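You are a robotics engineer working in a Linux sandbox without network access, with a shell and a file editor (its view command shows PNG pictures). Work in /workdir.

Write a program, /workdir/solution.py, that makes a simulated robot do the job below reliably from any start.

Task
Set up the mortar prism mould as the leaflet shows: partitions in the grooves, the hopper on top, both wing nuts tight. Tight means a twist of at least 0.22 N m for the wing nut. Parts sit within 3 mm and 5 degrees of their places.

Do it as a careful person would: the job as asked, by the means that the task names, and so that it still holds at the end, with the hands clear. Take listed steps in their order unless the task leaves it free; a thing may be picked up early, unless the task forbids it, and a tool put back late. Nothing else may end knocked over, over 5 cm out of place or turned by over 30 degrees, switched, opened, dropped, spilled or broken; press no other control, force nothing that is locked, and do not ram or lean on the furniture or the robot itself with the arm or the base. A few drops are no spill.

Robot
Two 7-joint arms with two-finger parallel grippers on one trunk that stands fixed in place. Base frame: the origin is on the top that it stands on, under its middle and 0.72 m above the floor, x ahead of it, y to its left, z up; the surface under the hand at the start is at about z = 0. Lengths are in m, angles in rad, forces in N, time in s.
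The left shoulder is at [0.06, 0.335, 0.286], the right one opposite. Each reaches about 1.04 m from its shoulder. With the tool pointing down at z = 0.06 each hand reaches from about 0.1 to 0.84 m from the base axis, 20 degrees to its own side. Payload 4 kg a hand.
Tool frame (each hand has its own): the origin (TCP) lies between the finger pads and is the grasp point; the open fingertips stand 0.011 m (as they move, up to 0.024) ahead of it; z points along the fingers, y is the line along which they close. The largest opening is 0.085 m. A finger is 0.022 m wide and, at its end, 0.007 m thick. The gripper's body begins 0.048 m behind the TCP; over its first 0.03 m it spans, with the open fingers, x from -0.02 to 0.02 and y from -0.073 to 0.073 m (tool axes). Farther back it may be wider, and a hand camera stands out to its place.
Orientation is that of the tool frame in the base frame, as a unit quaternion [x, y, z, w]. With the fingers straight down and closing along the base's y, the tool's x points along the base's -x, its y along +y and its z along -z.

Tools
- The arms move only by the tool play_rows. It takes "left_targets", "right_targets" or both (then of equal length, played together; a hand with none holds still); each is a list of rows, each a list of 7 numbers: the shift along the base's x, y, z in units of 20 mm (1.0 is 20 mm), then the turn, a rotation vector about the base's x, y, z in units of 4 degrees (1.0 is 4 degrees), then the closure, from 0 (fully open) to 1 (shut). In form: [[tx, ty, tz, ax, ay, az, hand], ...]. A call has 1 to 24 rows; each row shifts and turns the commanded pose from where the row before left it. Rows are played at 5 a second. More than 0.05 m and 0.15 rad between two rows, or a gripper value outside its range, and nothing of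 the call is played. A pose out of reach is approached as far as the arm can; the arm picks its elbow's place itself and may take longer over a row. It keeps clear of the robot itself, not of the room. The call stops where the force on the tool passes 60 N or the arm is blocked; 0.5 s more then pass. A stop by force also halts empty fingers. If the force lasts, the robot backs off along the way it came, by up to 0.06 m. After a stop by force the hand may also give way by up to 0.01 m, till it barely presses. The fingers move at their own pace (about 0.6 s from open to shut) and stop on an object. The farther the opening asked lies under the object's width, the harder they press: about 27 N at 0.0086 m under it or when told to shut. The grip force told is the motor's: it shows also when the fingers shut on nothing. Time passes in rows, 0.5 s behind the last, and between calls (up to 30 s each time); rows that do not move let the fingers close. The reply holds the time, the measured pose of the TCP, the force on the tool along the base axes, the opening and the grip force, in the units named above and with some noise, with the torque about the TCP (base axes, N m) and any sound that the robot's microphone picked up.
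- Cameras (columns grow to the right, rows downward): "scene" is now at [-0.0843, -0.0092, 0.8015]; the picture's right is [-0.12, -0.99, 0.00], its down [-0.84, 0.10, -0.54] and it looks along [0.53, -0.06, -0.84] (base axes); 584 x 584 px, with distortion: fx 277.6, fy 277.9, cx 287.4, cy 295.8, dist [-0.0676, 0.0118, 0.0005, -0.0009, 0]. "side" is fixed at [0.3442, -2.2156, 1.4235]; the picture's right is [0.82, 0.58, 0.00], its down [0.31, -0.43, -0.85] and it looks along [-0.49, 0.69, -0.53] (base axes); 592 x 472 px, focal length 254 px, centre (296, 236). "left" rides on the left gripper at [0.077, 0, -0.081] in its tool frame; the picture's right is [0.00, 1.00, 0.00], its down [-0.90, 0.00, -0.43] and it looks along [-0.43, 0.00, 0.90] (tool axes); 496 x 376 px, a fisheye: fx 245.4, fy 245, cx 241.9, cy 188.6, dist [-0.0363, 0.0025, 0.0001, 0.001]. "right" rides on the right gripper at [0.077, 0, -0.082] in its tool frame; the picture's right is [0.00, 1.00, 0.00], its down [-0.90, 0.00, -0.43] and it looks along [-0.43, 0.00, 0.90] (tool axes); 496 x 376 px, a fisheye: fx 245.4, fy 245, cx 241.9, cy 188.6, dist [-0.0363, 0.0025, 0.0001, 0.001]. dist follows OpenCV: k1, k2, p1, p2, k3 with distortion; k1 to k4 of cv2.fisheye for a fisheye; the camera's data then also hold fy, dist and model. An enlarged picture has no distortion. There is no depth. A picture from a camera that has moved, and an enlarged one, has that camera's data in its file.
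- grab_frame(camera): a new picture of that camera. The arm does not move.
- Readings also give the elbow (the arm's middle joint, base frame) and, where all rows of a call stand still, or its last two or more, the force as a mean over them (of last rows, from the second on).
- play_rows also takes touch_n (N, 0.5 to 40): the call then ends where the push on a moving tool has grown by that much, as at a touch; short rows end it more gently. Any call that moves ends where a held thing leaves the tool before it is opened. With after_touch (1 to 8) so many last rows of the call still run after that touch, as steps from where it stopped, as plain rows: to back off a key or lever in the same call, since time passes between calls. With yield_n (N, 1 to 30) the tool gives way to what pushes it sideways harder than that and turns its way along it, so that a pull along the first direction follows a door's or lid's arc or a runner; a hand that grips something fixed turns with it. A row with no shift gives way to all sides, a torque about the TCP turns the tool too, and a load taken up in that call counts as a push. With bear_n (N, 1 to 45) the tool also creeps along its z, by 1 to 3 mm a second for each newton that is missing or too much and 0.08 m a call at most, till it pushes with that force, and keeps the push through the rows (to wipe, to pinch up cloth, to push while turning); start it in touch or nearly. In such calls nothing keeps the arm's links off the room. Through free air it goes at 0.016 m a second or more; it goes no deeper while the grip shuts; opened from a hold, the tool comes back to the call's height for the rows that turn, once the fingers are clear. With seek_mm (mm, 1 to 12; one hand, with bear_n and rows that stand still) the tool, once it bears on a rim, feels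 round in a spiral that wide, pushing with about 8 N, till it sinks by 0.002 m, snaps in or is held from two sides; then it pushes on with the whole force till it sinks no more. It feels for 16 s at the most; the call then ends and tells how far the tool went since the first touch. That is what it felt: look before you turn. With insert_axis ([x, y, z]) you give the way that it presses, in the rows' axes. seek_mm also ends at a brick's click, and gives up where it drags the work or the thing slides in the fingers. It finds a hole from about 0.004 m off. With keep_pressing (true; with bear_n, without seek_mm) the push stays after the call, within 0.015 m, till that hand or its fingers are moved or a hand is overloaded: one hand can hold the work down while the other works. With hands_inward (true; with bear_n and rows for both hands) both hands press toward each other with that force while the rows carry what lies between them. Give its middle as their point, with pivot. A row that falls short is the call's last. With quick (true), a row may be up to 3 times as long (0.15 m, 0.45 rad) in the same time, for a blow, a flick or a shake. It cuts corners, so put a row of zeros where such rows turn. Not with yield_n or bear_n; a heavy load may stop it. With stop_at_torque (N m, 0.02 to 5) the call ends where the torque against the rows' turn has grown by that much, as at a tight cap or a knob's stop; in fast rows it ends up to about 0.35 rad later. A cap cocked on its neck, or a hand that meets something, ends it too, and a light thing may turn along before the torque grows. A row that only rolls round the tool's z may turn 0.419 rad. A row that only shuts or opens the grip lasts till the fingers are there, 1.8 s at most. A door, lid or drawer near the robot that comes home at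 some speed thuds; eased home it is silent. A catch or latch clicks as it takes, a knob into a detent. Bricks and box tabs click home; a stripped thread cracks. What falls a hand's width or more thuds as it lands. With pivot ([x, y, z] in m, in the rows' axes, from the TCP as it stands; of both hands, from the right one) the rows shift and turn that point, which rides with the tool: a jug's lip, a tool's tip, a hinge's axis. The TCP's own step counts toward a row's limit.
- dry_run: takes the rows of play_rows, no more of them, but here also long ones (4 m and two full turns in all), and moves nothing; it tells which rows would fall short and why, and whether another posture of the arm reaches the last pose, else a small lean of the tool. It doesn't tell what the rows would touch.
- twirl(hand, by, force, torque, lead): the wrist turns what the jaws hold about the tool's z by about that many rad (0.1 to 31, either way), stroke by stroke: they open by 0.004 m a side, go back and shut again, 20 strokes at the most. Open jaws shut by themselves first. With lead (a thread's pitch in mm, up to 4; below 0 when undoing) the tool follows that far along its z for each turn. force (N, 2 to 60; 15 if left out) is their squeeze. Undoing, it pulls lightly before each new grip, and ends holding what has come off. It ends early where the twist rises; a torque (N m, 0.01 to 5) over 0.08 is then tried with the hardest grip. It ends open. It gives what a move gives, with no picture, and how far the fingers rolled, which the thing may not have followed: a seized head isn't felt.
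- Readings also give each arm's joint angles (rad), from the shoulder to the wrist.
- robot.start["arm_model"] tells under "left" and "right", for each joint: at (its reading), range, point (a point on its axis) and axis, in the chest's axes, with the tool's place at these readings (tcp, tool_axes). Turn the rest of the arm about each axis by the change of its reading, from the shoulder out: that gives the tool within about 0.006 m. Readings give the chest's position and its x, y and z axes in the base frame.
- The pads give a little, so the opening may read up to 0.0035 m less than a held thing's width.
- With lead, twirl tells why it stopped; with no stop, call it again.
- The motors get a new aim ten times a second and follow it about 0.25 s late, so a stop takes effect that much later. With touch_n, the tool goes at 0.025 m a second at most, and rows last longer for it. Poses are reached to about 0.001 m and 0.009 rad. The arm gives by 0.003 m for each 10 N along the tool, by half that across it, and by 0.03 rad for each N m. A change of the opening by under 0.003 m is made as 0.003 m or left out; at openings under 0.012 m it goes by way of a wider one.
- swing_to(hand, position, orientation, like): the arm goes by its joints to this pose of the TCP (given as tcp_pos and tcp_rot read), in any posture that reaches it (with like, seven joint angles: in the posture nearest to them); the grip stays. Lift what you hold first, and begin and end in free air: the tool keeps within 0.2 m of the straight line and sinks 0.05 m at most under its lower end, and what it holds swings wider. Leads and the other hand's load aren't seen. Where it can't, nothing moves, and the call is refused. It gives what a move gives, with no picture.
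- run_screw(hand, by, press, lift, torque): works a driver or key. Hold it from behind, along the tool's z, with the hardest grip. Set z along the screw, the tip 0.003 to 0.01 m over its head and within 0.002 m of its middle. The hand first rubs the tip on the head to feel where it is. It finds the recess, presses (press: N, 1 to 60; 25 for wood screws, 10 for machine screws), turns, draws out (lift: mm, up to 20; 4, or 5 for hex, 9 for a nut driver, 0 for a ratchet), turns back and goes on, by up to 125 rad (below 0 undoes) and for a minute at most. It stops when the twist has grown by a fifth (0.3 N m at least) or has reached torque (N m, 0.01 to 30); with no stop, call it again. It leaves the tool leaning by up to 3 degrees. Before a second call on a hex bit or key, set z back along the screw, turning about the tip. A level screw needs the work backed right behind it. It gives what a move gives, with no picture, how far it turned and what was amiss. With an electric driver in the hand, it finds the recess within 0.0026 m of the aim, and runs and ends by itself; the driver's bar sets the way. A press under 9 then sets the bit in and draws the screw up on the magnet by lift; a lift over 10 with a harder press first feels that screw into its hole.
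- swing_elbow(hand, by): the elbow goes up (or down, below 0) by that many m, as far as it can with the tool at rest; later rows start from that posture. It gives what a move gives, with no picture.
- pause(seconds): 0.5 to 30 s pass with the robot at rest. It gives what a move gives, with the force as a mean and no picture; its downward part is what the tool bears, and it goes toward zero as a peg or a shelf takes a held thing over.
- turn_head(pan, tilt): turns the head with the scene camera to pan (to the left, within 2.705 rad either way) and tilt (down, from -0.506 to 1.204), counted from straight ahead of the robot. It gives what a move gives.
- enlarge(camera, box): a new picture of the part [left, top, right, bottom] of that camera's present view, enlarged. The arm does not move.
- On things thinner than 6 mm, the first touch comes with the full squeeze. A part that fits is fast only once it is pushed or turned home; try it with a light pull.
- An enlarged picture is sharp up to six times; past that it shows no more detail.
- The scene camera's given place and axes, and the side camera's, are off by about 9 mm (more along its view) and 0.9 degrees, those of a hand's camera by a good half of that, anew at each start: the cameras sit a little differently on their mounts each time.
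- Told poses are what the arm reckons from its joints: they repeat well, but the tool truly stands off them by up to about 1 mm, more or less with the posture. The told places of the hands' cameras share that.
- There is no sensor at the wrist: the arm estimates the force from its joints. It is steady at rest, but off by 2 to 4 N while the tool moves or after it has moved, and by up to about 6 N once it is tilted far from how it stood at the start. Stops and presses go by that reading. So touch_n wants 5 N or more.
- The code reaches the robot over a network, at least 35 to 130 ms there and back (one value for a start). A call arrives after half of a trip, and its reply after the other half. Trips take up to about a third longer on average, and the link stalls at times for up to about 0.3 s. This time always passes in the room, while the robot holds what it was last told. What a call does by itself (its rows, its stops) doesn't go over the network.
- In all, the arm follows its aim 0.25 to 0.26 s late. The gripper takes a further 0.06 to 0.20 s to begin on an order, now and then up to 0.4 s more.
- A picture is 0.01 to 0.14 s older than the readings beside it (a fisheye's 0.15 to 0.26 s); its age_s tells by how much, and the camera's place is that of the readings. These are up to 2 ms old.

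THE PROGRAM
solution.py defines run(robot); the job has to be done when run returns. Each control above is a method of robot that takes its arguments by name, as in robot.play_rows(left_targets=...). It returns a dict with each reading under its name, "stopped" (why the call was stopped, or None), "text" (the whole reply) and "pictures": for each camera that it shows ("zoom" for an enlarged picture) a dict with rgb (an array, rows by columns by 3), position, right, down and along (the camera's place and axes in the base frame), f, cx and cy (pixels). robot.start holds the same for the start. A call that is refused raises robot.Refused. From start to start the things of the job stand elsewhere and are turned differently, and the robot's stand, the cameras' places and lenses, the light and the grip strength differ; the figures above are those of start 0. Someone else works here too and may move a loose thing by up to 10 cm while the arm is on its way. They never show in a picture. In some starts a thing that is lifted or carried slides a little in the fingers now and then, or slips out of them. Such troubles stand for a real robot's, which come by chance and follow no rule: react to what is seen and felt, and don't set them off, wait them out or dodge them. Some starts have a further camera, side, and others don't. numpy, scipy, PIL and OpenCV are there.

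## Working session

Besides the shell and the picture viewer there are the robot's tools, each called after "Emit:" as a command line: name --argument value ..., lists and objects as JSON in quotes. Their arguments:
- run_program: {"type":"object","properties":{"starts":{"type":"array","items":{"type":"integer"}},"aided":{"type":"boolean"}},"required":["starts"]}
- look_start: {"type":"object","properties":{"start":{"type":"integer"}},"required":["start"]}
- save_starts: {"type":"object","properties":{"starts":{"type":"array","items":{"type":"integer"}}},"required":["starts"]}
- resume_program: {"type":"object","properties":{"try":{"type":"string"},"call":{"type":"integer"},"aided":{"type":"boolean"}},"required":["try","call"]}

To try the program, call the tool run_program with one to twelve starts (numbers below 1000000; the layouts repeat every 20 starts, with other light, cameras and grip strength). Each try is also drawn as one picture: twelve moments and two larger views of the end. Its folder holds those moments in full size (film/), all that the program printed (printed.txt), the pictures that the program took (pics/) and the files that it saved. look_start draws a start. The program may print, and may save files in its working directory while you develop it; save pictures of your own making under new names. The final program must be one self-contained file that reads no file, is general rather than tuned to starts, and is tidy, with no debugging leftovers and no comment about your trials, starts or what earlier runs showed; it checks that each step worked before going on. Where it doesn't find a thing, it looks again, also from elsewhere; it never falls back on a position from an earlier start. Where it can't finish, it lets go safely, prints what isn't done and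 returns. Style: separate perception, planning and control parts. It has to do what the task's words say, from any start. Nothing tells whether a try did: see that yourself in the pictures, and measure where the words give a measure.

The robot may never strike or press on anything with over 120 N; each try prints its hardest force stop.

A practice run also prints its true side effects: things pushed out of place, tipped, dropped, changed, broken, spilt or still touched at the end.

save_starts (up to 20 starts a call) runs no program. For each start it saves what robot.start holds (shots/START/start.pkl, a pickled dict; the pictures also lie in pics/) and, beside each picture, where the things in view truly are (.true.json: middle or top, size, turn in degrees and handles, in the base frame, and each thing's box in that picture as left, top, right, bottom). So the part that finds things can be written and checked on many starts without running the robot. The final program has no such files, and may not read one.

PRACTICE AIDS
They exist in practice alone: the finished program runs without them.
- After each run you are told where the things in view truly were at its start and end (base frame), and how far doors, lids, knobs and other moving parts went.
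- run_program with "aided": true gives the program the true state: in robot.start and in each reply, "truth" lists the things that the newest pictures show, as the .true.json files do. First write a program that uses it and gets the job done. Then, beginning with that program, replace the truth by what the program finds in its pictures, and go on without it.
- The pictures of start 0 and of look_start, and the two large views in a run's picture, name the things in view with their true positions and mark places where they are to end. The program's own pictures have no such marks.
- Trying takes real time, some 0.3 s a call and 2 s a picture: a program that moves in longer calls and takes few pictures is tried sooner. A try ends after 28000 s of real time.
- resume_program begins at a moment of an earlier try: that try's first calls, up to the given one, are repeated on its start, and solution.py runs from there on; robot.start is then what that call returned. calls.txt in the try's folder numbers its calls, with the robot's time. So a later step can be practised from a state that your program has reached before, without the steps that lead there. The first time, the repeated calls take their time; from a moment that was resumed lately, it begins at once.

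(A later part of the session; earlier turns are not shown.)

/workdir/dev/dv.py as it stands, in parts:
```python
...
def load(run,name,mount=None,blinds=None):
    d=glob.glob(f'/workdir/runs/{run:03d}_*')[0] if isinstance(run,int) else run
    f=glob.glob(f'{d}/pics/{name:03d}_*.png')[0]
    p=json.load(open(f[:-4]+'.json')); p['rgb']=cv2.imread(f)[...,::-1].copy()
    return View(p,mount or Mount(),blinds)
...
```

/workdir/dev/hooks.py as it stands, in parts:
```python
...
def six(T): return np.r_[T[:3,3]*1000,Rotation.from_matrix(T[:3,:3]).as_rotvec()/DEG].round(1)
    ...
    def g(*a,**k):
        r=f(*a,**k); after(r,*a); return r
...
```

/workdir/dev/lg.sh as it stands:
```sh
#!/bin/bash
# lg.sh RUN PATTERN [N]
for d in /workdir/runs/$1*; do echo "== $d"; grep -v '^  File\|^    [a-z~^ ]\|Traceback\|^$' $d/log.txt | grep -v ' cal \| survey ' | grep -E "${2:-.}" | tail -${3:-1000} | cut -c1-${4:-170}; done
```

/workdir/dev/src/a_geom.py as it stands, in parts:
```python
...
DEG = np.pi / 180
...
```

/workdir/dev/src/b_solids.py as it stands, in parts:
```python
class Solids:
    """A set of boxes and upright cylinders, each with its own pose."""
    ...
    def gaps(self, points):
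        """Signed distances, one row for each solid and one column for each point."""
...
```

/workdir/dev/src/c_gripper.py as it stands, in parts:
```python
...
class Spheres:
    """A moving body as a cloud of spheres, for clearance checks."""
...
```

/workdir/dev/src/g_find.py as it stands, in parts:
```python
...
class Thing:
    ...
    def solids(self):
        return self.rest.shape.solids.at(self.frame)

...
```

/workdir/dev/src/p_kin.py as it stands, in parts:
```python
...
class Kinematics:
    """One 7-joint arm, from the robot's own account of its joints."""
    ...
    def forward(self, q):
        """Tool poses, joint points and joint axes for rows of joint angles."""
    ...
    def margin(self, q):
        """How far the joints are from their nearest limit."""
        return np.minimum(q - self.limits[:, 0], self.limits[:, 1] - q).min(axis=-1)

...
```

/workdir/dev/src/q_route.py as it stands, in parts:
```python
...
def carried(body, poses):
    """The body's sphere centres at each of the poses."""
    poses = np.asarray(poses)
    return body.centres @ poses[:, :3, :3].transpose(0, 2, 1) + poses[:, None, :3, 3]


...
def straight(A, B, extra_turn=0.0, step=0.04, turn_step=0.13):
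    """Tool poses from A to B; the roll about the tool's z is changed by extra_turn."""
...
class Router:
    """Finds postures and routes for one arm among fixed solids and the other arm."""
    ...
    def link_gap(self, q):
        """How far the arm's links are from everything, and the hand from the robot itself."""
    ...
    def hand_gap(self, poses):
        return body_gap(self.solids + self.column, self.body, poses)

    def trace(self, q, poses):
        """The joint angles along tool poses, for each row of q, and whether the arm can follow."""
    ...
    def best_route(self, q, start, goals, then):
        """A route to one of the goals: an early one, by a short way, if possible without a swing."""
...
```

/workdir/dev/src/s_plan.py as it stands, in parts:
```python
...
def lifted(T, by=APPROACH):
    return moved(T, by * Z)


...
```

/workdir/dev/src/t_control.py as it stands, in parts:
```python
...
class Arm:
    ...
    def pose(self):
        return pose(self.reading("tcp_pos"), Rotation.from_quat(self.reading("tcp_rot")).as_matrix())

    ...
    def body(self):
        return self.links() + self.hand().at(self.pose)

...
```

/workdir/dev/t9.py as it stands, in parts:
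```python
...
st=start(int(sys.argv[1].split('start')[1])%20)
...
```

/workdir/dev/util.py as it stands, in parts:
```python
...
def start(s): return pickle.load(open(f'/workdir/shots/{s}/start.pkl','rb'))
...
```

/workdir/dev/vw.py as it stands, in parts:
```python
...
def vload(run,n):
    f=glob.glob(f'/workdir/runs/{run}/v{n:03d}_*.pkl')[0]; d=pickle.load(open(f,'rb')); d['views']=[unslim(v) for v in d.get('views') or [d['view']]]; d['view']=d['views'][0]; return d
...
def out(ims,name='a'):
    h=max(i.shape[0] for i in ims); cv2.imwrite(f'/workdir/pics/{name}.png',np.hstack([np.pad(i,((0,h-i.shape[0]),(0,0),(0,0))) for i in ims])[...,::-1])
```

```bash
cd /workdir/dev; cat src/q_route.py; cat vw.py; ls ../runs/054_start3 ../runs/054_start3/pics | head -80
```

```text
JOINT_MARGIN = 0.12
LINK_CLEARANCE, TRAVEL_CLEARANCE, NARROW = 0.015, 0.012, 0.4
TRUNK = box(-0.16, 0.05, -0.05, 0.05, 0, 0.9)


def least_gap(solids, centres, radii):
    """For each row of sphere centres, the least distance of its spheres to the solids."""
    middle = (centres.min(axis=1) + centres.max(axis=1)) / 2
    extent = (np.linalg.norm(centres - middle[:, None], axis=2) + radii).max(axis=1)
    near = solids.gaps(middle) < extent + 0.05
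    least = np.full(len(centres), 0.05)
    for i in np.flatnonzero(near.any(axis=1)):
        rows = near[i]
        gaps = solids.only([i]).gaps(centres[rows].reshape(-1, 3)).reshape(rows.sum(), -1) - radii
        least[rows] = np.minimum(least[rows], gaps.min(axis=1))
    return least


def carried(body, poses):
    """The body's sphere centres at each of the poses."""
    poses = np.asarray(poses)
    return body.centres @ poses[:, :3, :3].transpose(0, 2, 1) + poses[:, None, :3, 3]


def body_gap(solids, body, poses):
    return least_gap(solids, carried(body, poses), body.radii)


def sphere_gap(centres, radii, others, other_radii):
    between = np.linalg.norm(centres[:, :, None] - others[..., None, :, :], axis=3)
    return (between - radii[:, None] - other_radii).min(axis=(1, 2))


def link_spheres(kinematics, q):
    """Sphere centres along upper arm, forearm and wrist for rows of joint angles, and their radii."""
    tools, points, _ = kinematics.forward(q)
    shoulder, elbow, wrist, flange = points[:, 1], points[:, 3], points[:, 5], points[:, 6]
    chain = [shoulder + s * (elbow - shoulder) for s in np.linspace(0.3, 1, 7)]
    chain += [elbow + s * (wrist - elbow) for s in np.linspace(0.2, 1, 7)]
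    chain += [wrist + s * (flange - wrist) for s in np.linspace(0.3, 0.95, 4)]
    radii = [0.052] * 5 + [0.06, 0.072, 0.058] + [0.05] * 5 + [0.058] + [0.048] * 4
    return np.stack(chain, axis=1), np.array(radii), tools


def straight(A, B, extra_turn=0.0, step=0.04, turn_step=0.13):
    """Tool poses from A to B; the roll about the tool's z is changed by extra_turn."""
    axis = np.cross(A[:3, 2], B[:3, 2])
    lean = unit(axis) * np.arctan2(np.linalg.norm(axis), A[:3, 2] @ B[:3, 2])
    rest = (Rotation.from_rotvec(lean).as_matrix() @ A[:3, :3]).T @ B[:3, :3]
    roll = np.arctan2(rest[1, 0], rest[0, 0]) + extra_turn
    if distance(A, B) < 1e-4 and np.linalg.norm(lean) < 1e-3:
        turn_step *= 2.5
    n = int(np.ceil(max(distance(A, B) / step, np.hypot(roll, np.linalg.norm(lean)) / turn_step, 1e-3)))
    shares = np.arange(1, n + 1)[:, None] / n
    poses = np.tile(np.eye(4), (n, 1, 1))
    poses[:, :3, 3] = A[:3, 3] + shares * (B[:3, 3] - A[:3, 3])
    poses[:, :3, :3] = (Rotation.from_rotvec(shares * lean).as_matrix() @ A[:3, :3]
                        @ Rotation.from_rotvec(shares * roll * Z).as_matrix())
    return list(poses)


def through(poses, step=0.04):
    return [T for A, B in zip(poses, poses[1:]) for T in straight(A, B, step=step)]


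class Route:
    """Tool poses to follow, with swings by the joints (each to a pose and a posture) between two stretches."""

    def __init__(self, before, swings=(), after=()):
        self.before, self.swings, self.after = list(before), list(swings), list(after)

    def __len__(self):
        return len(self.before) + len(self.after) + 20 * len(self.swings)


def raised(T, height, x=None, y=None):
    return pose([T[0, 3] if x is None else x, T[1, 3] if y is None else y, max(T[2, 3], height)], T[:3, :3])


class Router:
    """Finds postures and routes for one arm among fixed solids and the other arm."""

    def __init__(self, kinematics, solids, other_arm, body):
        self.kinematics, self.other_arm, self.body = kinematics, other_arm, body
        self.link_room, self.hand_room = LINK_CLEARANCE, TRAVEL_CLEARANCE
        x, y, z = kinematics.shoulder
        self.inward = -np.sign(y)
        self.column = cylinder(x, y, 0.05, 0, z + 0.06)
        self.solids = solids + TRUNK + cylinder(x, -y, 0.052, 0, z + 0.06)

    def narrow(self):
        """Make do with less clearance from now on. Returns whether that is a change."""
        ample = self.link_room == LINK_CLEARANCE
        self.link_room, self.hand_room = NARROW * LINK_CLEARANCE, NARROW * TRAVEL_CLEARANCE
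        return ample

    def link_gap(self, q):
        """How far the arm's links are from everything, and the hand from the robot itself."""
        centres, radii, tools = link_spheres(self.kinematics, q)
        hand = carried(Spheres(self.body.centres[::4], self.body.radii[::4]), tools), self.body.radii[::4]
        other = self.other_arm.centres, self.other_arm.radii
        return np.min([least_gap(self.solids, centres, radii),
                       least_gap(self.column, centres[:, 10:], radii[10:]) + 0.01,
                       sphere_gap(centres, radii, *other), sphere_gap(*hand, *other) + 0.008,
                       sphere_gap(*hand, centres[:, :7], radii[:7])], axis=0)

    def hand_gap(self, poses):
        return body_gap(self.solids + self.column, self.body, poses)

    def trace(self, q, poses):
        """The joint angles along tool poses, for each row of q, and whether the arm can follow."""
        trail, able = [], np.ones(len(q), bool)
        floor = np.minimum(JOINT_MARGIN, self.kinematics.margin(q) - 0.01)
        for T in poses:
            before = q
            q, error = self.kinematics.settle(q, T, 2)
            able &= (error < 0.002) & (self.kinematics.margin(q) > floor) & (np.abs(q - before).max(axis=1) < 0.45)
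            trail.append(q)
            if not able.any():
                break
        return np.stack(trail, axis=1), able

    def awkwardness(self, q):
        """Least for an elbow that is high and inward, with shoulder and wrist bent the usual way."""
        elbow = self.kinematics.forward(q)[1][:, 3]
        return -3 * elbow[:, 2] - self.inward * elbow[:, 1] + 0.8 * (q[:, 1] < 0) + 0.8 * (q[:, 5] < 0)

    def postures(self, T, then=()):
        """Clear postures at T from which the tool can go on through `then`, the best first."""
        q = self.kinematics.postures(T, np.linspace(-1.5, 1.5, 21))
        q = q[self.kinematics.margin(q) > JOINT_MARGIN + 0.04]
        if not len(q):
            return q
        trail, able = self.trace(q, [T] + through([T, *then]))
        q, trail = q[able], trail[able]
        if not len(q):
            return q
        ends = trail[:, [0, trail.shape[1] // 2, -1]]
        gap = self.link_gap(ends.reshape(-1, 7)).reshape(len(q), -1).min(axis=1)
        order = np.argsort(self.awkwardness(q) - 20 * gap - 2 * np.minimum(self.kinematics.margin(trail).min(axis=1), 0.6))
        return q[order[gap[order] > self.link_room + 0.003]]

    def follows(self, q, poses, then=()):
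        """The joint angles at the last pose, if the links stay clear all the way and through `then`."""
        trail, able = self.trace(q[None], poses + through([poses[-1], *then]))
        if not able[0]:
            return None
        gaps = self.link_gap(np.vstack([q, trail[0]]))
        return trail[0, len(poses) - 1] if gaps.min() > min(self.link_room, gaps[0] - MM) else None

    def can_swing(self, first, last, clear):
        """Whether a swing between two postures keeps near the straight line, level and clear."""
        swing = np.linspace(first, last, 30)
        tools = self.kinematics.forward(swing)[0]
        stray = tools[:, :3, 3] - np.linspace(tools[0, :3, 3], tools[-1, :3, 3], 30)
        if (np.linalg.norm(stray, axis=1).max() > 0.17 or tools[:, 2, 3].min() < tools[[0, -1], 2, 3].min() - 0.04
                or tools[:, 2, 2].max() > tools[[0, -1], 2, 2].max() + 0.3):
            return False
        gaps = self.link_gap(swing)
        return gaps.min() > min(self.link_room, gaps[0] - MM) and clear(tools)

    def easier_posture(self, q, T):
        """A much less awkward posture for the same tool pose, to which the arm can swing; or None."""
        limit = self.awkwardness(q[None])[0] - 0.35
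        return next((other for other in self.postures(T)[:8] if self.awkwardness(other[None])[0] < limit
                     and self.can_swing(q, other, lambda tools: self.hand_gap(tools).min() > 2 * TRAVEL_CLEARANCE)), None)

    def swing_chain(self, first, lasts, hubs, clear):
        """A short chain of swings from `first` to one of `lasts`, by way of the hubs; None if none is found."""
        nodes = np.vstack([first, lasts, *hubs])
        apart = np.linalg.norm((nodes[:, None] - nodes) * (1, 1, 1, 1, 0.7, 0.7, 0.3), axis=2)
        left = apart[:, 1:len(lasts) + 1].min(axis=1)
        queue, done = [(0.0, 0.0, [0])], set()
        for _ in range(1500):
            while queue and queue[0][2][-1] in done:
                heapq.heappop(queue)
            if not queue:
                break
            _, cost, chain = heapq.heappop(queue)
            if len(chain) > 1 and not self.can_swing(*nodes[chain[-2:]], clear):
                continue
            if 0 < chain[-1] <= len(lasts):
                return nodes[chain[1:]]
            done.add(chain[-1])
            for node, step in enumerate(0.5 + apart[chain[-1]] ** 2):
                heapq.heappush(queue, (cost + step + 2 * left[node], cost + step, chain + [node]))
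        return None

    def route(self, q, start, goal, then=(), swings=0):
        """A clear route from the present pose to the goal, with no swing, one or several; or None."""
        ends = self.hand_gap([start, goal])
        if ends[1] < 0:
            return None
        limits = np.minimum(ends - MM, self.hand_room)

        def clear(poses):
            away = np.linalg.norm(np.array(poses)[:, None, :3, 3] - [start[:3, 3], goal[:3, 3]], axis=2)
            return (self.hand_gap(poses) > np.minimum((limits + 0.05 * away).min(axis=1), self.hand_room)).all()

        def distinct(poses):
            return poses[:1] + [B for A, B in zip(poses, poses[1:]) if distance(A, B) > MM]

        def legs(A, B):
            lift, drop = raised(start, A[2, 3]), raised(goal, B[2, 3])
            return through(distinct([start, lift, A]), 0.03), through(distinct([B, drop, goal]), 0.03)

        mid_y = self.kinematics.shoulder[1] + 0.2 * self.inward
        stations = [(start, goal)] + [(raised(start, h), raised(goal, h)) for h in (0.15, 0.2, 0.3)]
        stations += [(raised(start, h, x, y), raised(goal, h, x, y))
                     for h in (0.2, 0.3) for x, y in ((0.36, None), (0.38, mid_y), (0.45, mid_y))]
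        for A, B in stations if not swings else ():
            out, back = legs(A, B)
            roll = rotation_between(A, B) @ A[:3, 2]
            for extra in (0.0, -2 * np.pi * np.sign(roll)):
                poses = out + straight(A, B, extra) + back
                if clear(poses) and self.follows(q, poses, then) is not None:
                    return Route(poses)

        arrivals = self.postures(goal, then) if swings else ()
        for A, B in (stations[2:] if swings == 1 else stations[:4]) if len(arrivals) else ():
            out, back = legs(A, B)
            first = self.follows(q, out) if out else q
            if first is None or not clear(out + [B] + back):
                continue
            trail, able = self.trace(arrivals[:12], [goal] + back[::-1] + [B])
            lasts = [last for last in trail[able, -1] if self.follows(last, [B] + back, then) is not None]
            if not lasts or min(A[2, 3], B[2, 3]) < 0.12:
                continue
            turned = [turn(Z, yaw) @ A for yaw in np.arange(6) * np.pi / 3]
            hubs = [A, B] + [raised(T, 0.28, 0.42, y) for T in turned for y in (mid_y, mid_y + 0.2 * self.inward)]
            chain = self.swing_chain(first, lasts, [self.postures(T)[::3] for T in hubs if swings > 1], clear)
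            if chain is not None:
                return Route(out, zip([*self.kinematics.forward(chain)[0][:-1], B], chain), back)
        return None

    def way_out(self, q, start):
        """A short move that takes the hand clear of what it stands close to, or None."""
        gap = self.hand_gap([start])[0]
        moves = [straight(start, moved(start, turn(Z, bearing)[:3, :3] @ (0.04, 0, 0.02)), step=0.01)
                 for bearing in np.arange(12) * np.pi / 6]
        moves = [poses for poses in moves if self.hand_gap(poses).min() > gap and self.follows(q, poses) is not None]
        return max(moves, key=lambda poses: self.hand_gap(poses).sum(), default=None) if gap < self.hand_room else None

    def best_route(self, q, start, goals, then):
        """A route to one of the goals: an early one, by a short way, if possible without a swing."""
        for swings in (0, 1, 2):
            best = None
            for rank, goal in enumerate(goals):
                if best and best[0] < 2 * rank + len(straight(start, goal)):
                    continue
                route = self.route(q, start, goal, then, swings)
                if route and (not best or 2 * rank + len(route) < best[0]):
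                    best = 2 * rank + len(route), route
            if best:
                return best[1]
        return None
from dv import *
import sys
def vload(run,n):
    f=glob.glob(f'/workdir/runs/{run}/v{n:03d}_*.pkl')[0]; d=pickle.load(open(f,'rb')); d['views']=[unslim(v) for v in d.get('views') or [d['view']]]; d['view']=d['views'][0]; return d
def fat_thing(a,b,*c): k=(BASE,*PARTS)[a]; return Thing(k,k.rests[b],*c) if b>=0 else askew(k,*c[:2])
def kind_of(name): return [k for k in PARTS if k.name==name][0]
def state(run,n=None):
    fs=sorted(glob.glob(f'/workdir/runs/{run}/state*.pkl')); f=[f for f in fs if n is None or int(f[-8:-4])<=n][-1]
    d=pickle.load(open(f,'rb')); sc=Scene()
    sc.room=Solids(**d['room']); sc.base=fat_thing(*d['base']); sc.things=[fat_thing(*t) for t in d['things']]; sc.spots,sc.elbow_room=d['spots']
    for s,(seat,t) in zip(sc.slots,d['slots']): s.seat,s.thing=seat,t and fat_thing(*t)
    return sc,d
def out(ims,name='a'):
    h=max(i.shape[0] for i in ims); cv2.imwrite(f'/workdir/pics/{name}.png',np.hstack([np.pad(i,((0,h-i.shape[0]),(0,0),(0,0))) for i in ims])[...,::-1])
../runs/054_start3:
calls.txt
film
film.png
go0115.pkl
log.txt
pics
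printed.txt
solution.py
state0078.pkl
state0101.pkl
state0159.pkl
state0234.pkl
state0282.pkl
state0349.pkl
state0405.pkl
state0476.pkl
survey020.pkl
survey040.pkl
survey058.pkl
survey074.pkl
survey092.pkl
survey108.pkl
survey126.pkl
trails.pkl
v020_seated0.pkl
v020_seated1.pkl
v021_see.pkl
v022_held.pkl
v024_see.pkl
v040_seated0.pkl
v040_seated1.pkl
v041_see.pkl
v042_see.pkl
v058_seated0.pkl
v058_seated1.pkl
v074_seated0.pkl
v074_seated1.pkl
v075_see.pkl
v076_see.pkl
v092_seated0.pkl
v092_seated1.pkl
v108_seated0.pkl
v108_seated1.pkl
v109_see.pkl
v110_see.pkl
v126_seated0.pkl
v126_seated1.pkl
v127_see.pkl
v128_see.pkl

../runs/054_start3/pics:
000_left.json
000_left.png
000_right.json
000_right.png
000_scene.json
000_scene.png
000_side.json
000_side.png
015_right.json
015_right.png
019_right.json
019_right.png
028_right.json
028_right.png
031_zoom.json
031_zoom.png
036_zoom.json
036_zoom.png
041_zoom.json
041_zoom.png
044_right.json
044_right.png
045_zoom.json
045_zoom.png
049_right.json
049_right.png
052_right.json
052_right.png
```

```bash
cd /workdir/dev; sed -i 's#for d in /workdir/runs/$1\*;#S="*"; [[ $1 == *start* ]] \&\& S=""; for d in /workdir/runs/$1$S;#' lg.sh; ./lg.sh 054_start1 'PLAN|SETB|TRUE| see |grasp|!|narrow|truth' 14 170; cat dv.py | head -60; export OMP_NUM_THREADS=1; python3 - <<'E'
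from vw import *
ims=[vload('054_start3',n)['view'].rgb for n in (24,41,42,76)]
ims=[cv2.resize(i,(480,480)) for i in ims]
out(ims)
E
```

```text
== /workdir/runs/054_start1
 661 p134 1163s SETBACK Lost('the wing nut slipped out of the jaws')
 661 p134 1163s    narrow or way out False
 661 p134 1163s SETBACK Blocked('the right arm finds no clear way')
 661 p134 1163s    narrow or way out False
 661 p134 1163s SETBACK Blocked('the right arm finds no clear way')
 661 p134 1163s    narrow or way out False
 661 p134 1163s SETBACK Blocked('the right arm finds no clear way')
 661 p134 1163s    narrow or way out False
 661 p134 1163s SETBACK Blocked('the right arm finds no clear way')
 661 p134 1163s    narrow or way out False
 661 p134 1163s SETBACK Blocked('the right arm finds no clear way')
 661 p134 1163s    narrow or way out False
 661 p134 1163s SETBACK Blocked('the right arm finds no clear way')
 661 p134 1163s    narrow or way out False
import glob,pickle,json,time
exec(''.join(open(f).read() for f in sorted(glob.glob('/workdir/dev/src/[a-y]_*.py'))))
from util import start,truth,save,grid
np.set_printoptions(precision=4,suppress=True,linewidth=170)
def ortho(v,T,x0,x1,y0,y1,z=0,res=0.0005,gridstep=None):
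    xs=np.arange(x0,x1,res); ys=np.arange(y1,y0,-res)
    P=np.stack(np.broadcast_arrays(xs[None,:],ys[:,None],z),-1)
    im=sample(v.rgb,v.project(apply(T,P))).copy()
    if gridstep:
        for x in np.arange(np.ceil(x0/gridstep),x1/gridstep)*gridstep:
            for y in np.arange(np.ceil(y0/gridstep),y1/gridstep)*gridstep:
                cv2.circle(im,(round((x-x0)/res),round((y1-y)/res)),1 if abs(x)>1e-6 and abs(y)>1e-6 else 2,(0,255,255),-1)
    return im
def draw(v,items,k=1,others=None):
    im=cv2.resize(v.rgb,None,fx=k,fy=k,interpolation=cv2.INTER_CUBIC)
    for sh,T in items:
        p=apply(T,sh.edges(apply(inverse(T),v.eye))[:,:3])
        s=v.sees(p,sh.solids.grown(-0.3*MM).at(T)+(others or Solids()))
        for u in (v.project(p[s])+0.5)*k-0.5: cv2.circle(im,tuple(np.round(u*16).astype(int)),8,(0,255,255),-1,cv2.LINE_AA,4)
    return im
def six(T): return np.r_[T[:3,3]*1000,Rotation.from_matrix(T[:3,:3]).as_rotvec()/DEG].round(2)
def load(run,name,mount=None,blinds=None):
    d=glob.glob(f'/workdir/runs/{run:03d}_*')[0] if isinstance(run,int) else run
    f=glob.glob(f'{d}/pics/{name:03d}_*.png')[0]
    p=json.load(open(f[:-4]+'.json')); p['rgb']=cv2.imread(f)[...,::-1].copy()
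    return View(p,mount or Mount(),blinds)
def unslim(d,mounts={}):
    v=View.__new__(View); v.rgb=d['rgb']; v.height,v.width=v.rgb.shape[:2]; v.told=d['told']
    v.mount=mounts.setdefault((d['mount'],d['error'].tobytes()),Mount()); v.mount.error=d['error']
    v.blinds=Solids(*d['blinds']); v.arms=Spheres(*d['arms']); v.f=d['f']; v.centre=d['centre']; v.model=d['model']; v.dist=d['dist']
    v.smooth=cv2.GaussianBlur(v.rgb.astype(np.float32),(0,0),0.7); v.tone=np.log(v.smooth+25); return v
def survey(s):
    d=pickle.load(open(sorted(glob.glob(f'/workdir/runs/*_start{s}/survey.pkl'))[-1],'rb'))
    d['views']=[unslim(v) for v in d['views']]; return d
```

View /workdir/pics/a.png

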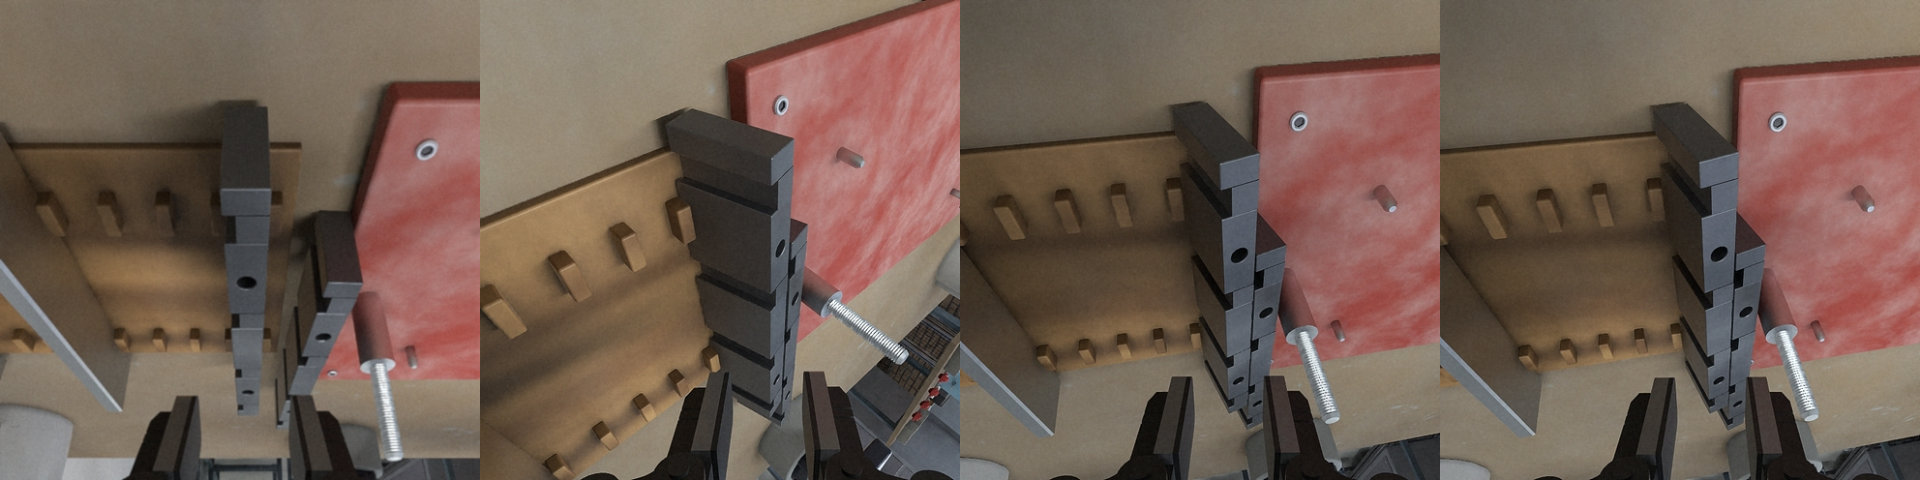

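```bash
cd /workdir/dev; cat t9.py; cat t7.py | head -30; ./lg.sh 054_start15 'PLAN|SETB|TRUE| see |!|narrow|truth|down' 200 170 | sed -n '/p8[0-9] /,$p' | grep -v 'truth \[(\[0.33' | head -50; grep -A3 -B3 'did not close on the sleeve' ../runs/054_start1[01]/log.txt | cut -c19-200
```

```text
from vw import *
f=glob.glob(f'/workdir/runs/{sys.argv[1]}/go*.pkl')[-1]; d=pickle.load(open(f,'rb'))
st=start(int(sys.argv[1].split('start')[1])%20)
chest = pose(st["chest position"], np.array(st["chest axes"]).T)
K=Kinematics(st['arm_model'][d['side']],chest)
R=Router(K,Solids(**d['solids']),Spheres(**d['other']),Spheres(**d['hand']))
print(d['side'],d['q'],six(d['pose']),[six(g) for g in d['goals']],[six(g) for g in d['then']])
print('hand gaps',R.hand_gap([d['pose'],*d['goals']]),'link',R.link_gap(d['q'][None]))
if len(sys.argv)>2: R.narrow()
for g in d['goals'][:3]:
    P=R.postures(g,d['then']); print(len(P),P[:4],R.link_gap(P[:4]) if len(P) else '')
    for k in range(3): t0=time.time(); r=R.route(d['q'],d['pose'],g,d['then'],k); print(k,r and (len(r),[(T[:3,3],q.round(1)) for T,q in r.swings]),time.time()-t0)
from dv import *
from t2 import FakeLink
import sys,os
def cell(s):
    d=survey(s); st=start(s); L=FakeLink(st); arms=[Arm(L,h) for h in('left','right')]; arms[0].other,arms[1].other=arms[1],arms[0]
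    sc=Scene(); sc.base=Thing(BASE,BASE.rests[0],d['base']); vs=d['views'][2:]
    f=f'/tmp/scene{s}.pkl'
    if not os.path.exists(f):
        m=BenchMap(vs); sc.room=m.room().grown(0.005); th=find_parts(vs,sc.base,sc.fixed(),sc.wanted(),[])
        sp=m.elbow_room(union(t.solids for t in th if t.kind in(HOPPER,SLEEVE,NUT)))
        pickle.dump((sc.room.__dict__,[(PARTS.index(t.kind),t.kind.rests.index(t.rest),t.frame,t.score,t.ground) for t in th],sp),open(f,'wb'))
    r,th,sp=pickle.load(open(f,'rb')); sc.room=Solids(**r); sc.things=[Thing(PARTS[a],PARTS[a].rests[b],*c) for a,b,*c in th]; sc.spots,sc.elbow_room=sp
    for a,sg in zip(arms,(1,-1)):
        T=flat_pose(sc.base.place[0],sc.base.place[1]+sg*.4,.3,0)@DOWN
        q=Router(a.kinematics,sc.room,Spheres([(9,9,9)],0),gripper_spheres(.085)).postures(T)[0]
        c,r,_=link_spheres(a.kinematics,q[None]); a.parked_body=Spheres(c[0],r)+gripper_spheres(.085).at(T)
    return sc,arms
def desc(p):
    g=p.grip; pit=np.arcsin(g.contact[0,2])/DEG; roll=np.arcsin(p.pick.tool[2,1])/DEG
    return ('st(%.2f,%.2f)'%tuple(p.result.place[:2]) if p.result else '')+'%s%s'%(p.thing.kind.name[0],p.arm.side[0].upper())+(' p%.0f'%pit)*int(abs(pit)>1)+(' r%.0f'%roll)*int(abs(roll)>4)+(' b')*int(g.bite in(.014,.01) and p.thing.kind is not NUT)+(' x')*int(abs(g.contact[0,3])>.001)+(' c%.1f'%p.cost)*int(p.cost>3.5)
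if __name__=='__main__':
  for s in map(int,sys.argv[1:]):
    sc,arms=cell(s); P=Planner(sc,arms); out=[]; t0=time.time()
    for t in list(sc.things):
        if t.kind in (SLEEVE,NUT) and not Planner(sc.when_due(t.kind),arms).graspable(t,2.5):
            p=P.staging(t,arms); out.append('early '+(desc(p) if p else 'NONE'))
            if p: sc.replace(t,p.result)
    for kind in PARTS:
        while sc.vacant(kind):
            cand=[t for t in sc.things if t.kind is kind]
 341 p82 579s  see partition upright (0.4696 0.3842 0.0201) -20 s0.98 was [-1.5  1.8  1.1  6.9  0.1  0.1]
 341 p82 579s PLAN left slot pitch0 roll-17 bite20 open29 c2.5
 361 p87 609s      truth [([0.358, -0.092, 0.064], -90.0, 1)] [ 0.3592 -0.0915  0.0642]
 371 p89 620s  see partition upright (0.4969 -0.2914 0.0208) -90 s0.94 was [ 0.   3.4  1.4  0.9 -0.  -1. ]
 371 p89 620s PLAN left slot pitch12 roll2 bite20 open26 c2.9
 378 p89 631s    narrow or way out False
 378 p89 631s SETBACK Blocked('the left arm finds no clear way')
 378 p89 631s    narrow or way out False
 382 p89 640s SETBACK Lost('a part had to be let go')
 447 p106 764s  see partition upright (0.4963 -0.2946 0.0211) -89 s0.93 was [ 1.6  0.7 -0.1  3.7 -0.   0.7]
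 447 p106 764s PLAN right slot pitch0 roll0 bite20 open26 c2.9
 465 p111 790s      truth [([0.408, -0.092, 0.064], -90.0, 0)] [ 0.4075 -0.0929  0.0646]
 476 p113 804s  see hopper upright (0.3045 -0.3884 0.0004) 14 s0.98 was [-0.6  0.5 -0.6  0.1  0.2 -0. ]
 476 p113 804s PLAN right slot pitch-12 roll-0 bite18 open72 c1.6
 502 p117 837s  see sleeve upright (0.4756 -0.1380 0.0130) -0 s0.96 was [-1.4 -1.4 -0.1  0.   0.  -0. ]
 502 p117 837s PLAN right slot pitch0 roll0 bite16 open38 c1.2
 530 p121 872s  see sleeve upright (0.4778 -0.0008 0.0130) -0 s0.93 was [ 0.2  0.5 -0.1  0.   0.   0. ]
 530 p121 872s PLAN left slot pitch0 roll0 bite16 open38 c1.6
 560 p125 911s  see wing nut lying (0.4556 -0.1969 0.0090) -120 s0.90 was [ 1.9 -0.4 -0.  -0.   2.8  0.2]
 560 p125 911s PLAN right -> wing nut upright (0.3700 -0.3330 0.0100) -120 s1.00 pitch0 roll-8 bite4 open29 c1.8
 568 p125 922s SETBACK Lost('the jaws did not close on the wing nut as planned')
 631 p142 1024s  see wing nut lying (0.5216 0.1972 0.0089) -75 s0.87 was [  0.   -0.9   0.2  -2.1 -19.1  -0.1]
 631 p142 1024s PLAN right -> wing nut upright (0.4120 -0.3330 0.0100) -165 s1.00 pitch0 roll8 bite4 open29 c2.8
 645 p143 1046s   down [ 418.7 -351.6   25.7 -123.1  -15.3   11.4] [-0.9 -0.9  2.6] 0.0131
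 649 p144 1049s      truth [([0.413, -0.333, 0.013], -162.0, 0)] [ 0.412 -0.333 -0.   ]
 654 p145 1056s  see None was wing nut lying (0.4632 -0.2694 0.0087) -120 s0.76
 654 p145 1056s SETBACK Lost('the wing nut is not where it was seen')
 709 p162 1142s  see wing nut lying (0.4616 -0.2707 0.0090) -119 s0.96 was [ 1.5 -0.4  0.4  0.  -1.1  0.5]
 709 p162 1142s PLAN right -> wing nut upright (0.4750 -0.3120 0.0100) 151 s1.00 pitch10 roll-0 bite4 open29 c3.0
 722 p163 1161s   down [ 470.4 -331.6   26.6 -121.5   20.2  -12.8] [-2.5 -1.8  4. ] 0.0128
 726 p164 1165s      truth [([0.477, -0.313, 0.013], 152.0, 0)] [ 0.475 -0.312 -0.   ]
 731 p165 1171s  see wing nut upright (0.4121 -0.3338 0.0100) 18 s0.94 was [ 1.1 -0.2 -0.1  0.  -0.  -2. ]
 731 p165 1171s PLAN right slot pitch0 roll-0 bite10 open34 c1.6
 749 p167 1195s   ! play_rows stopped in row 4 (right hand): the torque grew by the amount asked; the commanded pose is now the measured one
 759 p169 1205s  see wing nut upright (0.4755 -0.3139 0.0100) 153 s0.89 was [-1.3  1.4  0.  -0.  -0.   1.8]
 759 p169 1205s PLAN right slot pitch0 roll-0 bite10 open34 c2.3
 897 p177 1479s   ! play_rows stopped in row 10 (right hand): the torque grew by the amount asked; the commanded pose is now the measured one
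 906 p177 1487s   ! play_rows stopped in row 4 (right hand): the torque grew by the amount asked; the commanded pose is now the measured one
 924 p181 1504s   ! play_rows stopped in row 3 (right hand): the torque grew by the amount asked; the commanded pose is now the measured one
 937 p181 1523s   ! play_rows stopped in row 6 (right hand): the torque grew by the amount asked; the commanded pose is now the measured one
 958 p185 1551s   ! play_rows stopped in row 6 (left hand): the torque grew by the amount asked; the commanded pose is now the measured one
0/log.txt- 440 p104 681s ----
0/log.txt- 447 p105 692s  see sleeve upright (0.4976 0.1112 0.0130) 0 s0.94 was [-1.1 -0.6 -0.   0.   0.  -0. ]
0/log.txt- 447 p105 692s PLAN left slot pitch0 roll-0 bite16 open38 c1.5
0/log.txt: 455 p105 703s SETBACK Lost('the jaws did not close on the sleeve as planned')
0/log.txt- 509 p121 781s   mould [ 0.1  0.   0.4 -0.1 -0.   0.1] 
0/log.txt- 509 p121 781s   misfit sleeve [ 0.7748 -0.2356 -0.9126] 0.2
0/log.txt- 509 p121 781s   seated? sleeve 0.17 136

1/log.txt- 684 p130 1333s   swing right [ 0.3337 -0.2932  0.2804] [ 0.5 -0.   0.3  2.   0.   1.2 -0.2]
1/log.txt- 689 p131 1339s  see sleeve upright (0.4777 0.1890 0.0130) -0 s0.91 was [-0.4 -1.   0.   0.   0.   0. ]
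1/log.txt- 689 p131 1339s PLAN left slot pitch0 roll0 bite16 open38 c1.2
1/log.txt: 697 p131 1350s SETBACK Lost('the jaws did not close on the sleeve as planned')
1/log.txt- 724 p139 1385s   ease [ 1.4 -0.1  1.1  2.   0.1  1.2 -0.3]
1/log.txt- 725 p139 1393s   swing right [ 0.3339 -0.2724  0.2805] [-0.7 -0.  -0.9  2.  -0.   1.2 -0.2]
1/log.txt- 753 p147 1430s   mould [ 0.7 -0.4 -0.2 -0.  -0.2 -0.1] 
```

```bash
cd /workdir/dev; grep -B2 'was refused' ../runs/054_start*/log.txt | cut -c13-170; grep -n 'swing_to' ../runs/054_start18/calls.txt | head -20 | cut -c1-250; head -5 ../runs/054_start18/calls.txt | cut -c1-200
```

```text
start0/log.txt- 598 p124 1690s   swing left [0.3357 0.3036 0.2005] [-1.9 -0.3 -1.7  2.1 -0.3  1.  -2.7]
start0/log.txt- 602 p124 1697s   grasp w=0.0100 27.1
start0/log.txt: 606 p124 1702s SETBACK Setback('swing_to was refused: it found no way there; nothing moved')

start17/log.txt-  72 p21 151s PLAN left slot pitch-35 roll0 bite20 open30 c2.9
start17/log.txt-  77 p21 158s   grasp w=0.0139 42.2
start17/log.txt:  81 p21 164s SETBACK Setback('swing_to was refused: it found no way there; nothing moved')

start18/log.txt- 501 p87 785s PLAN right slot pitch0 roll-0 bite10 open34 c1.9
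start18/log.txt- 506 p87 792s   grasp w=0.0181 26.3
start18/log.txt: 510 p87 798s SETBACK Setback('swing_to was refused: it found no way there; nothing moved')

start18/log.txt- 527 p90 822s PLAN right slot pitch0 roll-0 bite10 open34 c2.5
start18/log.txt- 532 p90 829s   grasp w=0.0181 25.9
start18/log.txt: 537 p90 838s SETBACK Setback('swing_to was refused: it found no way there; nothing moved')

start18/log.txt- 550 p93 851s PLAN right slot pitch0 roll0 bite10 open34 c1.8
start18/log.txt- 555 p93 859s   grasp w=0.0181 25.7
start18/log.txt: 559 p93 864s SETBACK Setback('swing_to was refused: it found no way there; nothing moved')

start18/log.txt- 623 p100 968s   swing right [0.4208 0.0697 0.2803] [-2.  -0.7 -2.4  1.1 -0.4  1.5  2.9]
start18/log.txt- 624 p100 970s   swing right [ 0.4202 -0.1302  0.2804] [-1.9 -0.5 -1.9  1.6 -0.5  1.4  2.4]
start18/log.txt: 625 p100 970s SETBACK Setback('swing_to was refused: it found no way there; nothing moved')

start5/log.txt- 249 p50 477s   swing left [0.2641 0.2583 0.1998] [-1.6 -0.3 -1.8  2.2 -0.1  1.1 -0.1]
start5/log.txt- 253 p50 483s   grasp w=0.0103 28.0
start5/log.txt: 257 p50 487s SETBACK Setback('swing_to was refused: it found no way there; nothing moved')

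start6/log.txt- 139 p29 241s PLAN left slot pitch-12 roll1 bite20 open26 c1.7
start6/log.txt- 144 p29 248s   grasp w=0.0100 37.6
start6/log.txt: 148 p29 254s SETBACK Setback('swing_to was refused: it found no way there; nothing moved')

start6/log.txt- 170 p33 300s PLAN right slot pitch0 roll-1 bite20 open26 c1.6
start6/log.txt- 175 p33 307s   grasp w=0.0100 37.4
start6/log.txt: 179 p33 312s SETBACK Setback('swing_to was refused: it found no way there; nothing moved')

start6/log.txt- 196 p37 333s PLAN left slot pitch-12 roll1 bite20 open26 c1.7
start6/log.txt- 201 p37 340s   grasp w=0.0100 38.0
start6/log.txt: 205 p37 346s SETBACK Setback('swing_to was refused: it found no way there; nothing moved')
32:32 43.6 s swing_to
70:70 119.8 s swing_to
96:96 158.8 s swing_to
122:122 200.3 s swing_to
154:154 250.1 s swing_to
216:216 363.9 s swing_to
246:246 409.5 s swing_to
277:277 459.7 s swing_to
306:306 502.5 s swing_to
340:340 556.1 s swing_to
342:342 563.8 s swing_to
374:374 607.7 s swing_to
461:461 725.6 s swing_to
569:569 883.0 s swing_to
620:620 967.8 s swing_to
621:621 970.0 s swing_to
793:793 1295.4 s swing_to
795:795 1302.6 s swing_to
848:848 1372.5 s swing_to
1 3.1 s play_rows
2 3.9 s play_rows
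3 4.6 s play_rows
4 4.7 s grab_frame
5 6.5 s play_rows
```

```bash
cd /workdir/dev; export OMP_NUM_THREADS=1; cat > t14.py <<'E'
from vw import *
def load_go(f):
    d=pickle.load(open(f,'rb')); st=start(int(f.split('start')[1].split('/')[0])%20)
    chest = pose(st["chest position"], np.array(st["chest axes"]).T)
    K=Kinematics(st['arm_model'][d['side']],chest)
    return d,K,Router(K,Solids(**d['solids']),Spheres(**d['other']),Spheres(**d['hand']))
if __name__=='__main__':
  for f in sys.argv[1:]:
    d,K,R=load_go('/workdir/runs/'+f)
    r=R.best_route(d['q'],d['pose'],d['goals'],d['then'])
    print(f,d['side'],d['q'].round(1),d['pose'][:3,3].round(3),r and (len(r.before),len(r.after)))
    q=d['q']
    for T,q2 in (r.swings if r else ()):
        sw=np.linspace(q,q2,30); tools=K.forward(sw)[0]
        stray=np.linalg.norm(tools[:,:3,3]-np.linspace(tools[0,:3,3],tools[-1,:3,3],30),axis=1).max()
        print('   ->',T[:3,3].round(3),q2.round(1),'stray %.3f sink %.3f tilt %.0f %.0f %.0f margin %.2f'%(stray,tools[[0,-1],2,3].min()-tools[:,2,3].min(),*np.arccos(-np.array([tools[0,2,2],tools[:,2,2].max(),tools[-1,2,2]]))/DEG,K.margin(q2[None])[0]),'gap %.3f'%R.link_gap(sw).min()); q=q2
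E
python3 t14.py 054_start0/go0606.pkl 054_start17/go0081.pkl 054_start18/go0510.pkl 054_start18/go0537.pkl 054_start18/go0559.pkl 054_start18/go0625.pkl 054_start5/go0257.pkl 054_start6/go0148.pkl 054_start6/go0179.pkl 054_start6/go0205.pkl; python3 t9.py 054_start1 1 | cut -c1-250
```

```text
054_start0/go0606.pkl left [-2.  -0.4 -1.7  2.1 -0.4  1.  -2.7] [0.36  0.306 0.199] (47, 0)
054_start17/go0081.pkl left [-2.4 -0.6 -2.3  1.4 -0.3  1.9  0.1] [0.345 0.191 0.3  ] (0, 3)
   -> [0.326 0.044 0.2  ] [ 0.5  0.4 -1.   2.2  1.2  1.   0.9] stray 0.170 sink 0.000 tilt 35 35 35 margin 0.34 gap 0.040
054_start18/go0510.pkl right [-2.  -0.6 -2.1  1.7 -0.5  1.2  0.3] [ 0.433 -0.123  0.2  ] (0, 2)
   -> [ 0.333 -0.02   0.2  ] [ 0.1  0.7 -1.3  1.8  0.7  1.2  0.8] stray 0.163 sink 0.000 tilt 0 13 0 margin 0.78 gap 0.033
054_start18/go0537.pkl right [-2.  -0.4 -2.2  1.9 -0.4  1.   2.2] [ 0.38 -0.13  0.2 ] (0, 2)
   -> [ 0.333 -0.02   0.2  ] [ 0.1  0.7 -1.3  1.8  0.7  1.2  0.8] stray 0.140 sink 0.000 tilt 0 13 0 margin 0.78 gap 0.050
054_start18/go0559.pkl right [-2.2 -0.4 -2.2  1.8 -0.4  1.1  2.5] [ 0.432 -0.206  0.2  ] (0, 2)
   -> [ 0.333 -0.02   0.2  ] [ 0.1  0.7 -1.3  1.8  0.7  1.2  0.8] stray 0.145 sink 0.000 tilt 0 13 0 margin 0.78 gap 0.050
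054_start18/go0625.pkl right [-1.9 -0.5 -1.9  1.6 -0.5  1.4  2.4] [ 0.42 -0.13  0.28] (2, 15)
   -> [ 0.38 -0.13  0.2 ] [-0.2  0.6 -1.2  1.9  0.6  1.1  1.2] stray 0.121 sink 0.000 tilt 1 9 0 margin 0.67 gap 0.027
054_start5/go0257.pkl left [-1.6 -0.3 -1.8  2.2 -0.1  1.1 -0.1] [0.255 0.273 0.2  ] (0, 4)
   -> [ 0.16  -0.015  0.2  ] [ 1.3  0.1  0.1  2.1 -0.2  0.7 -2.6] stray 0.064 sink 0.000 tilt 15 15 12 margin 0.40 gap 0.033
054_start6/go0148.pkl left [-2.5 -0.2 -2.1  2.1 -0.2  1.1  0.5] [0.291 0.368 0.201] (0, 2)
   -> [ 0.208 -0.048  0.2  ] [ 0.8  0.6 -0.8  1.6  0.4  1.3 -0.1] stray 0.137 sink 0.000 tilt 12 12 12 margin 0.70 gap 0.026
054_start6/go0179.pkl right [ 2.4 -0.6  2.   1.9  0.6  1.1  0.9] [ 0.454 -0.291  0.199] (0, 2)
   -> [ 0.208 -0.042  0.2  ] [ 1.5  0.2  0.5  2.1 -0.1  0.9  0.6] stray 0.112 sink 0.000 tilt 1 13 0 margin 0.47 gap 0.050
054_start6/go0205.pkl left [-2.  -0.3 -2.1  2.1 -0.3  1.2  0. ] [0.293 0.214 0.2  ] None
left [ 1.016  0.202  1.171  2.166 -0.187  1.108  0.253] [291.9  319.5  199.4  178.39   1.26 -18.11] [array([ 258.86,  -94.71,  141.4 , -121.62,  120.34,   12.78])] [array([ 258.86,  -94.71,   56.4 , -121.62,  120.34,   12.78])]
hand gaps [0.05 0.05] link [0.05]
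21 [[ 1.1812  0.6768  0.0004  1.4639  0.0826  1.1971  0.3415]
 [ 1.0483  0.6931 -0.2267  1.4575  0.2243  1.2142  0.221 ]
 [ 0.9269  0.7273 -0.4437  1.4518  0.363   1.2467  0.1052]
 [ 0.8234  0.7767 -0.6446  1.447   0.496   1.2934 -0.0035]] [0.0493 0.05   0.05   0.05  ]
0 None 0.5924832820892334
1 (22, [(array([ 0.2589, -0.0947,  0.2   ]), array([ 1.3,  0.6,  0.2,  1.4, -0. ,  1.3,  0.5]))]) 0.15140962600708008
2 (20, [(array([ 0.2589, -0.0947,  0.1414]), array([ 1.3,  0.7,  0.2,  1.5, -0.1,  1.2,  0.5]))]) 0.5575597286224365
```

```bash
cd /workdir/dev; export OMP_NUM_THREADS=1; ./lg.sh 054_start1 . 40 170 | head -28; python3 - <<'E'
from t14 import *
for f in ('054_start1/go0661.pkl','054_start15/go0378.pkl'):
  d,K,R=load_go('/workdir/runs/'+f)
  print(d['side'],d['q'],six(d['pose']),len(d['goals']),six(d['goals'][0]),'hand',R.hand_gap([d['pose'],d['goals'][0]]),'link',R.link_gap(d['q'][None]),K.margin(d['q'][None]))
  c=carried(R.body,[d['pose']])[0]; g=R.solids.gaps(c)-R.body.radii; i=np.unravel_index(g.argmin(),g.shape); print(six(R.solids.poses[i[0]]),R.solids.halves[i[0]],c[i[1]])
  for dz in (0.02,0.05,0.1,0.2):
    P=straight(d['pose'],lifted(d['pose'],dz),step=0.01); tr,ab=R.trace(d['q'][None],P); print(dz,R.hand_gap(P).round(3)[-3:],ab,R.link_gap(tr[0]).round(3)[-3:],tr[0,-1].round(2))
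E
```

```text
== /workdir/runs/054_start1
 610 p128 1072s   mould [ 1.5  0.1  0.1  0.  -0.  -0. ] 
 610 p128 1072s   misfit sleeve [ 0.0911  0.058  -0.3188] 0.1
 610 p128 1072s   seated? sleeve 0.96 73
 610 p128 1072s ----
 613 p128 1083s   ease [ 0.7 -0.1  0.6  2.   0.   1.2  0.1]
 614 p128 1088s   swing left [0.3344 0.3087 0.2797] [ 1.7  0.3  2.   2.  -0.3  1.3  0.7]
 614 p128 1088s   ease [-0.1 -0.1  0.5  2.   0.   1.2  0.6]
 615 p128 1094s   swing right [ 0.2841 -0.4913  0.2801] [-0.2 -0.1  0.4  2.   0.   1.2  0.6]
 620 p129 1102s  see sleeve upright (0.4540 0.1296 0.0130) -0 s0.99 was [-2.9 -1.6 -0.  -0.  -0.   0. ]
 620 p129 1102s PLAN right slot pitch0 roll0 bite16 open38 c1.6
 625 p129 1109s   grasp w=0.0220 38.8
 630 p129 1122s   swing right [ 0.2818 -0.2193  0.1995] [-0.8  0.2 -1.4  2.2  0.2  0.9 -0.2]
 633 p130 1123s   held [-0.5  0.5  0.4 -0.2  0.1  0. ] 0.95 90
 636 p131 1126s   held [-0.1  0.3 -0.3 -0.1  0.   0. ] 0.94 87
 636 p131 1126s   mould [ 0.4  0.3 -0.2 -0.  -0.   0.2] 
 638 p131 1130s   lowered [-0.3  0.3  0.4 -0.1  0.2 -0.1] [ 0.5 -0.7  2.2]
 643 p132 1134s   mould [ 0.9 -0.1  0.2 -0.  -0.  -0.1] 
 643 p132 1134s   misfit sleeve [-0.0968  0.2055 -0.1228] 0.1
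 643 p132 1134s   seated? sleeve 1.0 95
 643 p132 1134s ----
 648 p133 1142s  see wing nut lying (0.4297 0.0044 0.0090) 96 s0.91 was [-0.1  1.9  0.4 -0.1  5.2 -0.1]
 648 p133 1142s PLAN right -> wing nut upright (0.2230 -0.3330 0.0100) 141 s1.00 pitch25 roll-0 bite4 open29 c3.0
 653 p133 1151s   grasp w=0.0128 38.7
 660 p134 1162s   held [-0.8 -0.9  0.4  0.4 -0.2 17.8] 0.89 90
 661 p134 1163s   ! play_rows stopped in row 3 (right hand): the held thing left the tool; the commanded pose is now the measured one
 661 p134 1163s SETBACK Lost('the wing nut slipped out of the jaws')
 661 p134 1163s    narrow or way out False
right [-2.114  1.478 -1.124  2.4    0.723  0.798  0.044] [ 214.8  -351.     57.   -121.75   18.98  -15.18] 30 [ 284.16 -491.68  280.    180.      0.      0.  ] hand [0.037 0.05 ] link [0.05] [0.1307]
[ 500.    0. -500.    0.    0.    0.] [1.5 2.  0.5] [ 0.2111 -0.3323  0.037 ]
0.02 [0.047 0.05 ] [False] [0.05 0.05] [-2.12  1.44 -1.19  2.41  0.66  0.82  0.03]
0.05 [0.05 0.05 0.05] [False] [0.05 0.05 0.05] [-2.13  1.43 -1.2   2.41  0.65  0.83  0.03]
0.1 [0.05 0.05 0.05] [False] [0.05 0.05] [-2.12  1.44 -1.19  2.41  0.66  0.82  0.03]
0.2 [0.05 0.05 0.05] [False] [0.05 0.05] [-2.12  1.44 -1.19  2.41  0.66  0.82  0.03]
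left [ 0.929  1.25   0.278  0.326 -0.429  1.443  0.731] [ 498.7  -289.9   114.3   120.58 -119.55   10.59] 1 [ 474.99  153.01   88.9   121.26 -120.67   12.74] hand [0.05   0.0417] link [0.05] [0.2911]
[624.92 -23.04 133.46  34.25  -0.15 176.21] [0.02   0.2215 0.155 ] [ 0.5579 -0.2695  0.1755]
0.02 [0.05 0.05 0.05] [ True] [0.05 0.05 0.05] [ 0.92  1.26  0.28  0.25 -0.43  1.51  0.71]
0.05 [0.05 0.05 0.05] [False] [0.05 0.05 0.05] [ 0.9   1.29  0.28  0.11 -0.43  1.61  0.67]
0.1 [0.05 0.05 0.05] [False] [0.05 0.05 0.05] [ 0.9   1.29  0.28  0.11 -0.43  1.61  0.67]
0.2 [0.05 0.05 0.05] [False] [0.05 0.05 0.05] [ 0.9   1.29  0.28  0.11 -0.43  1.61  0.67]
```

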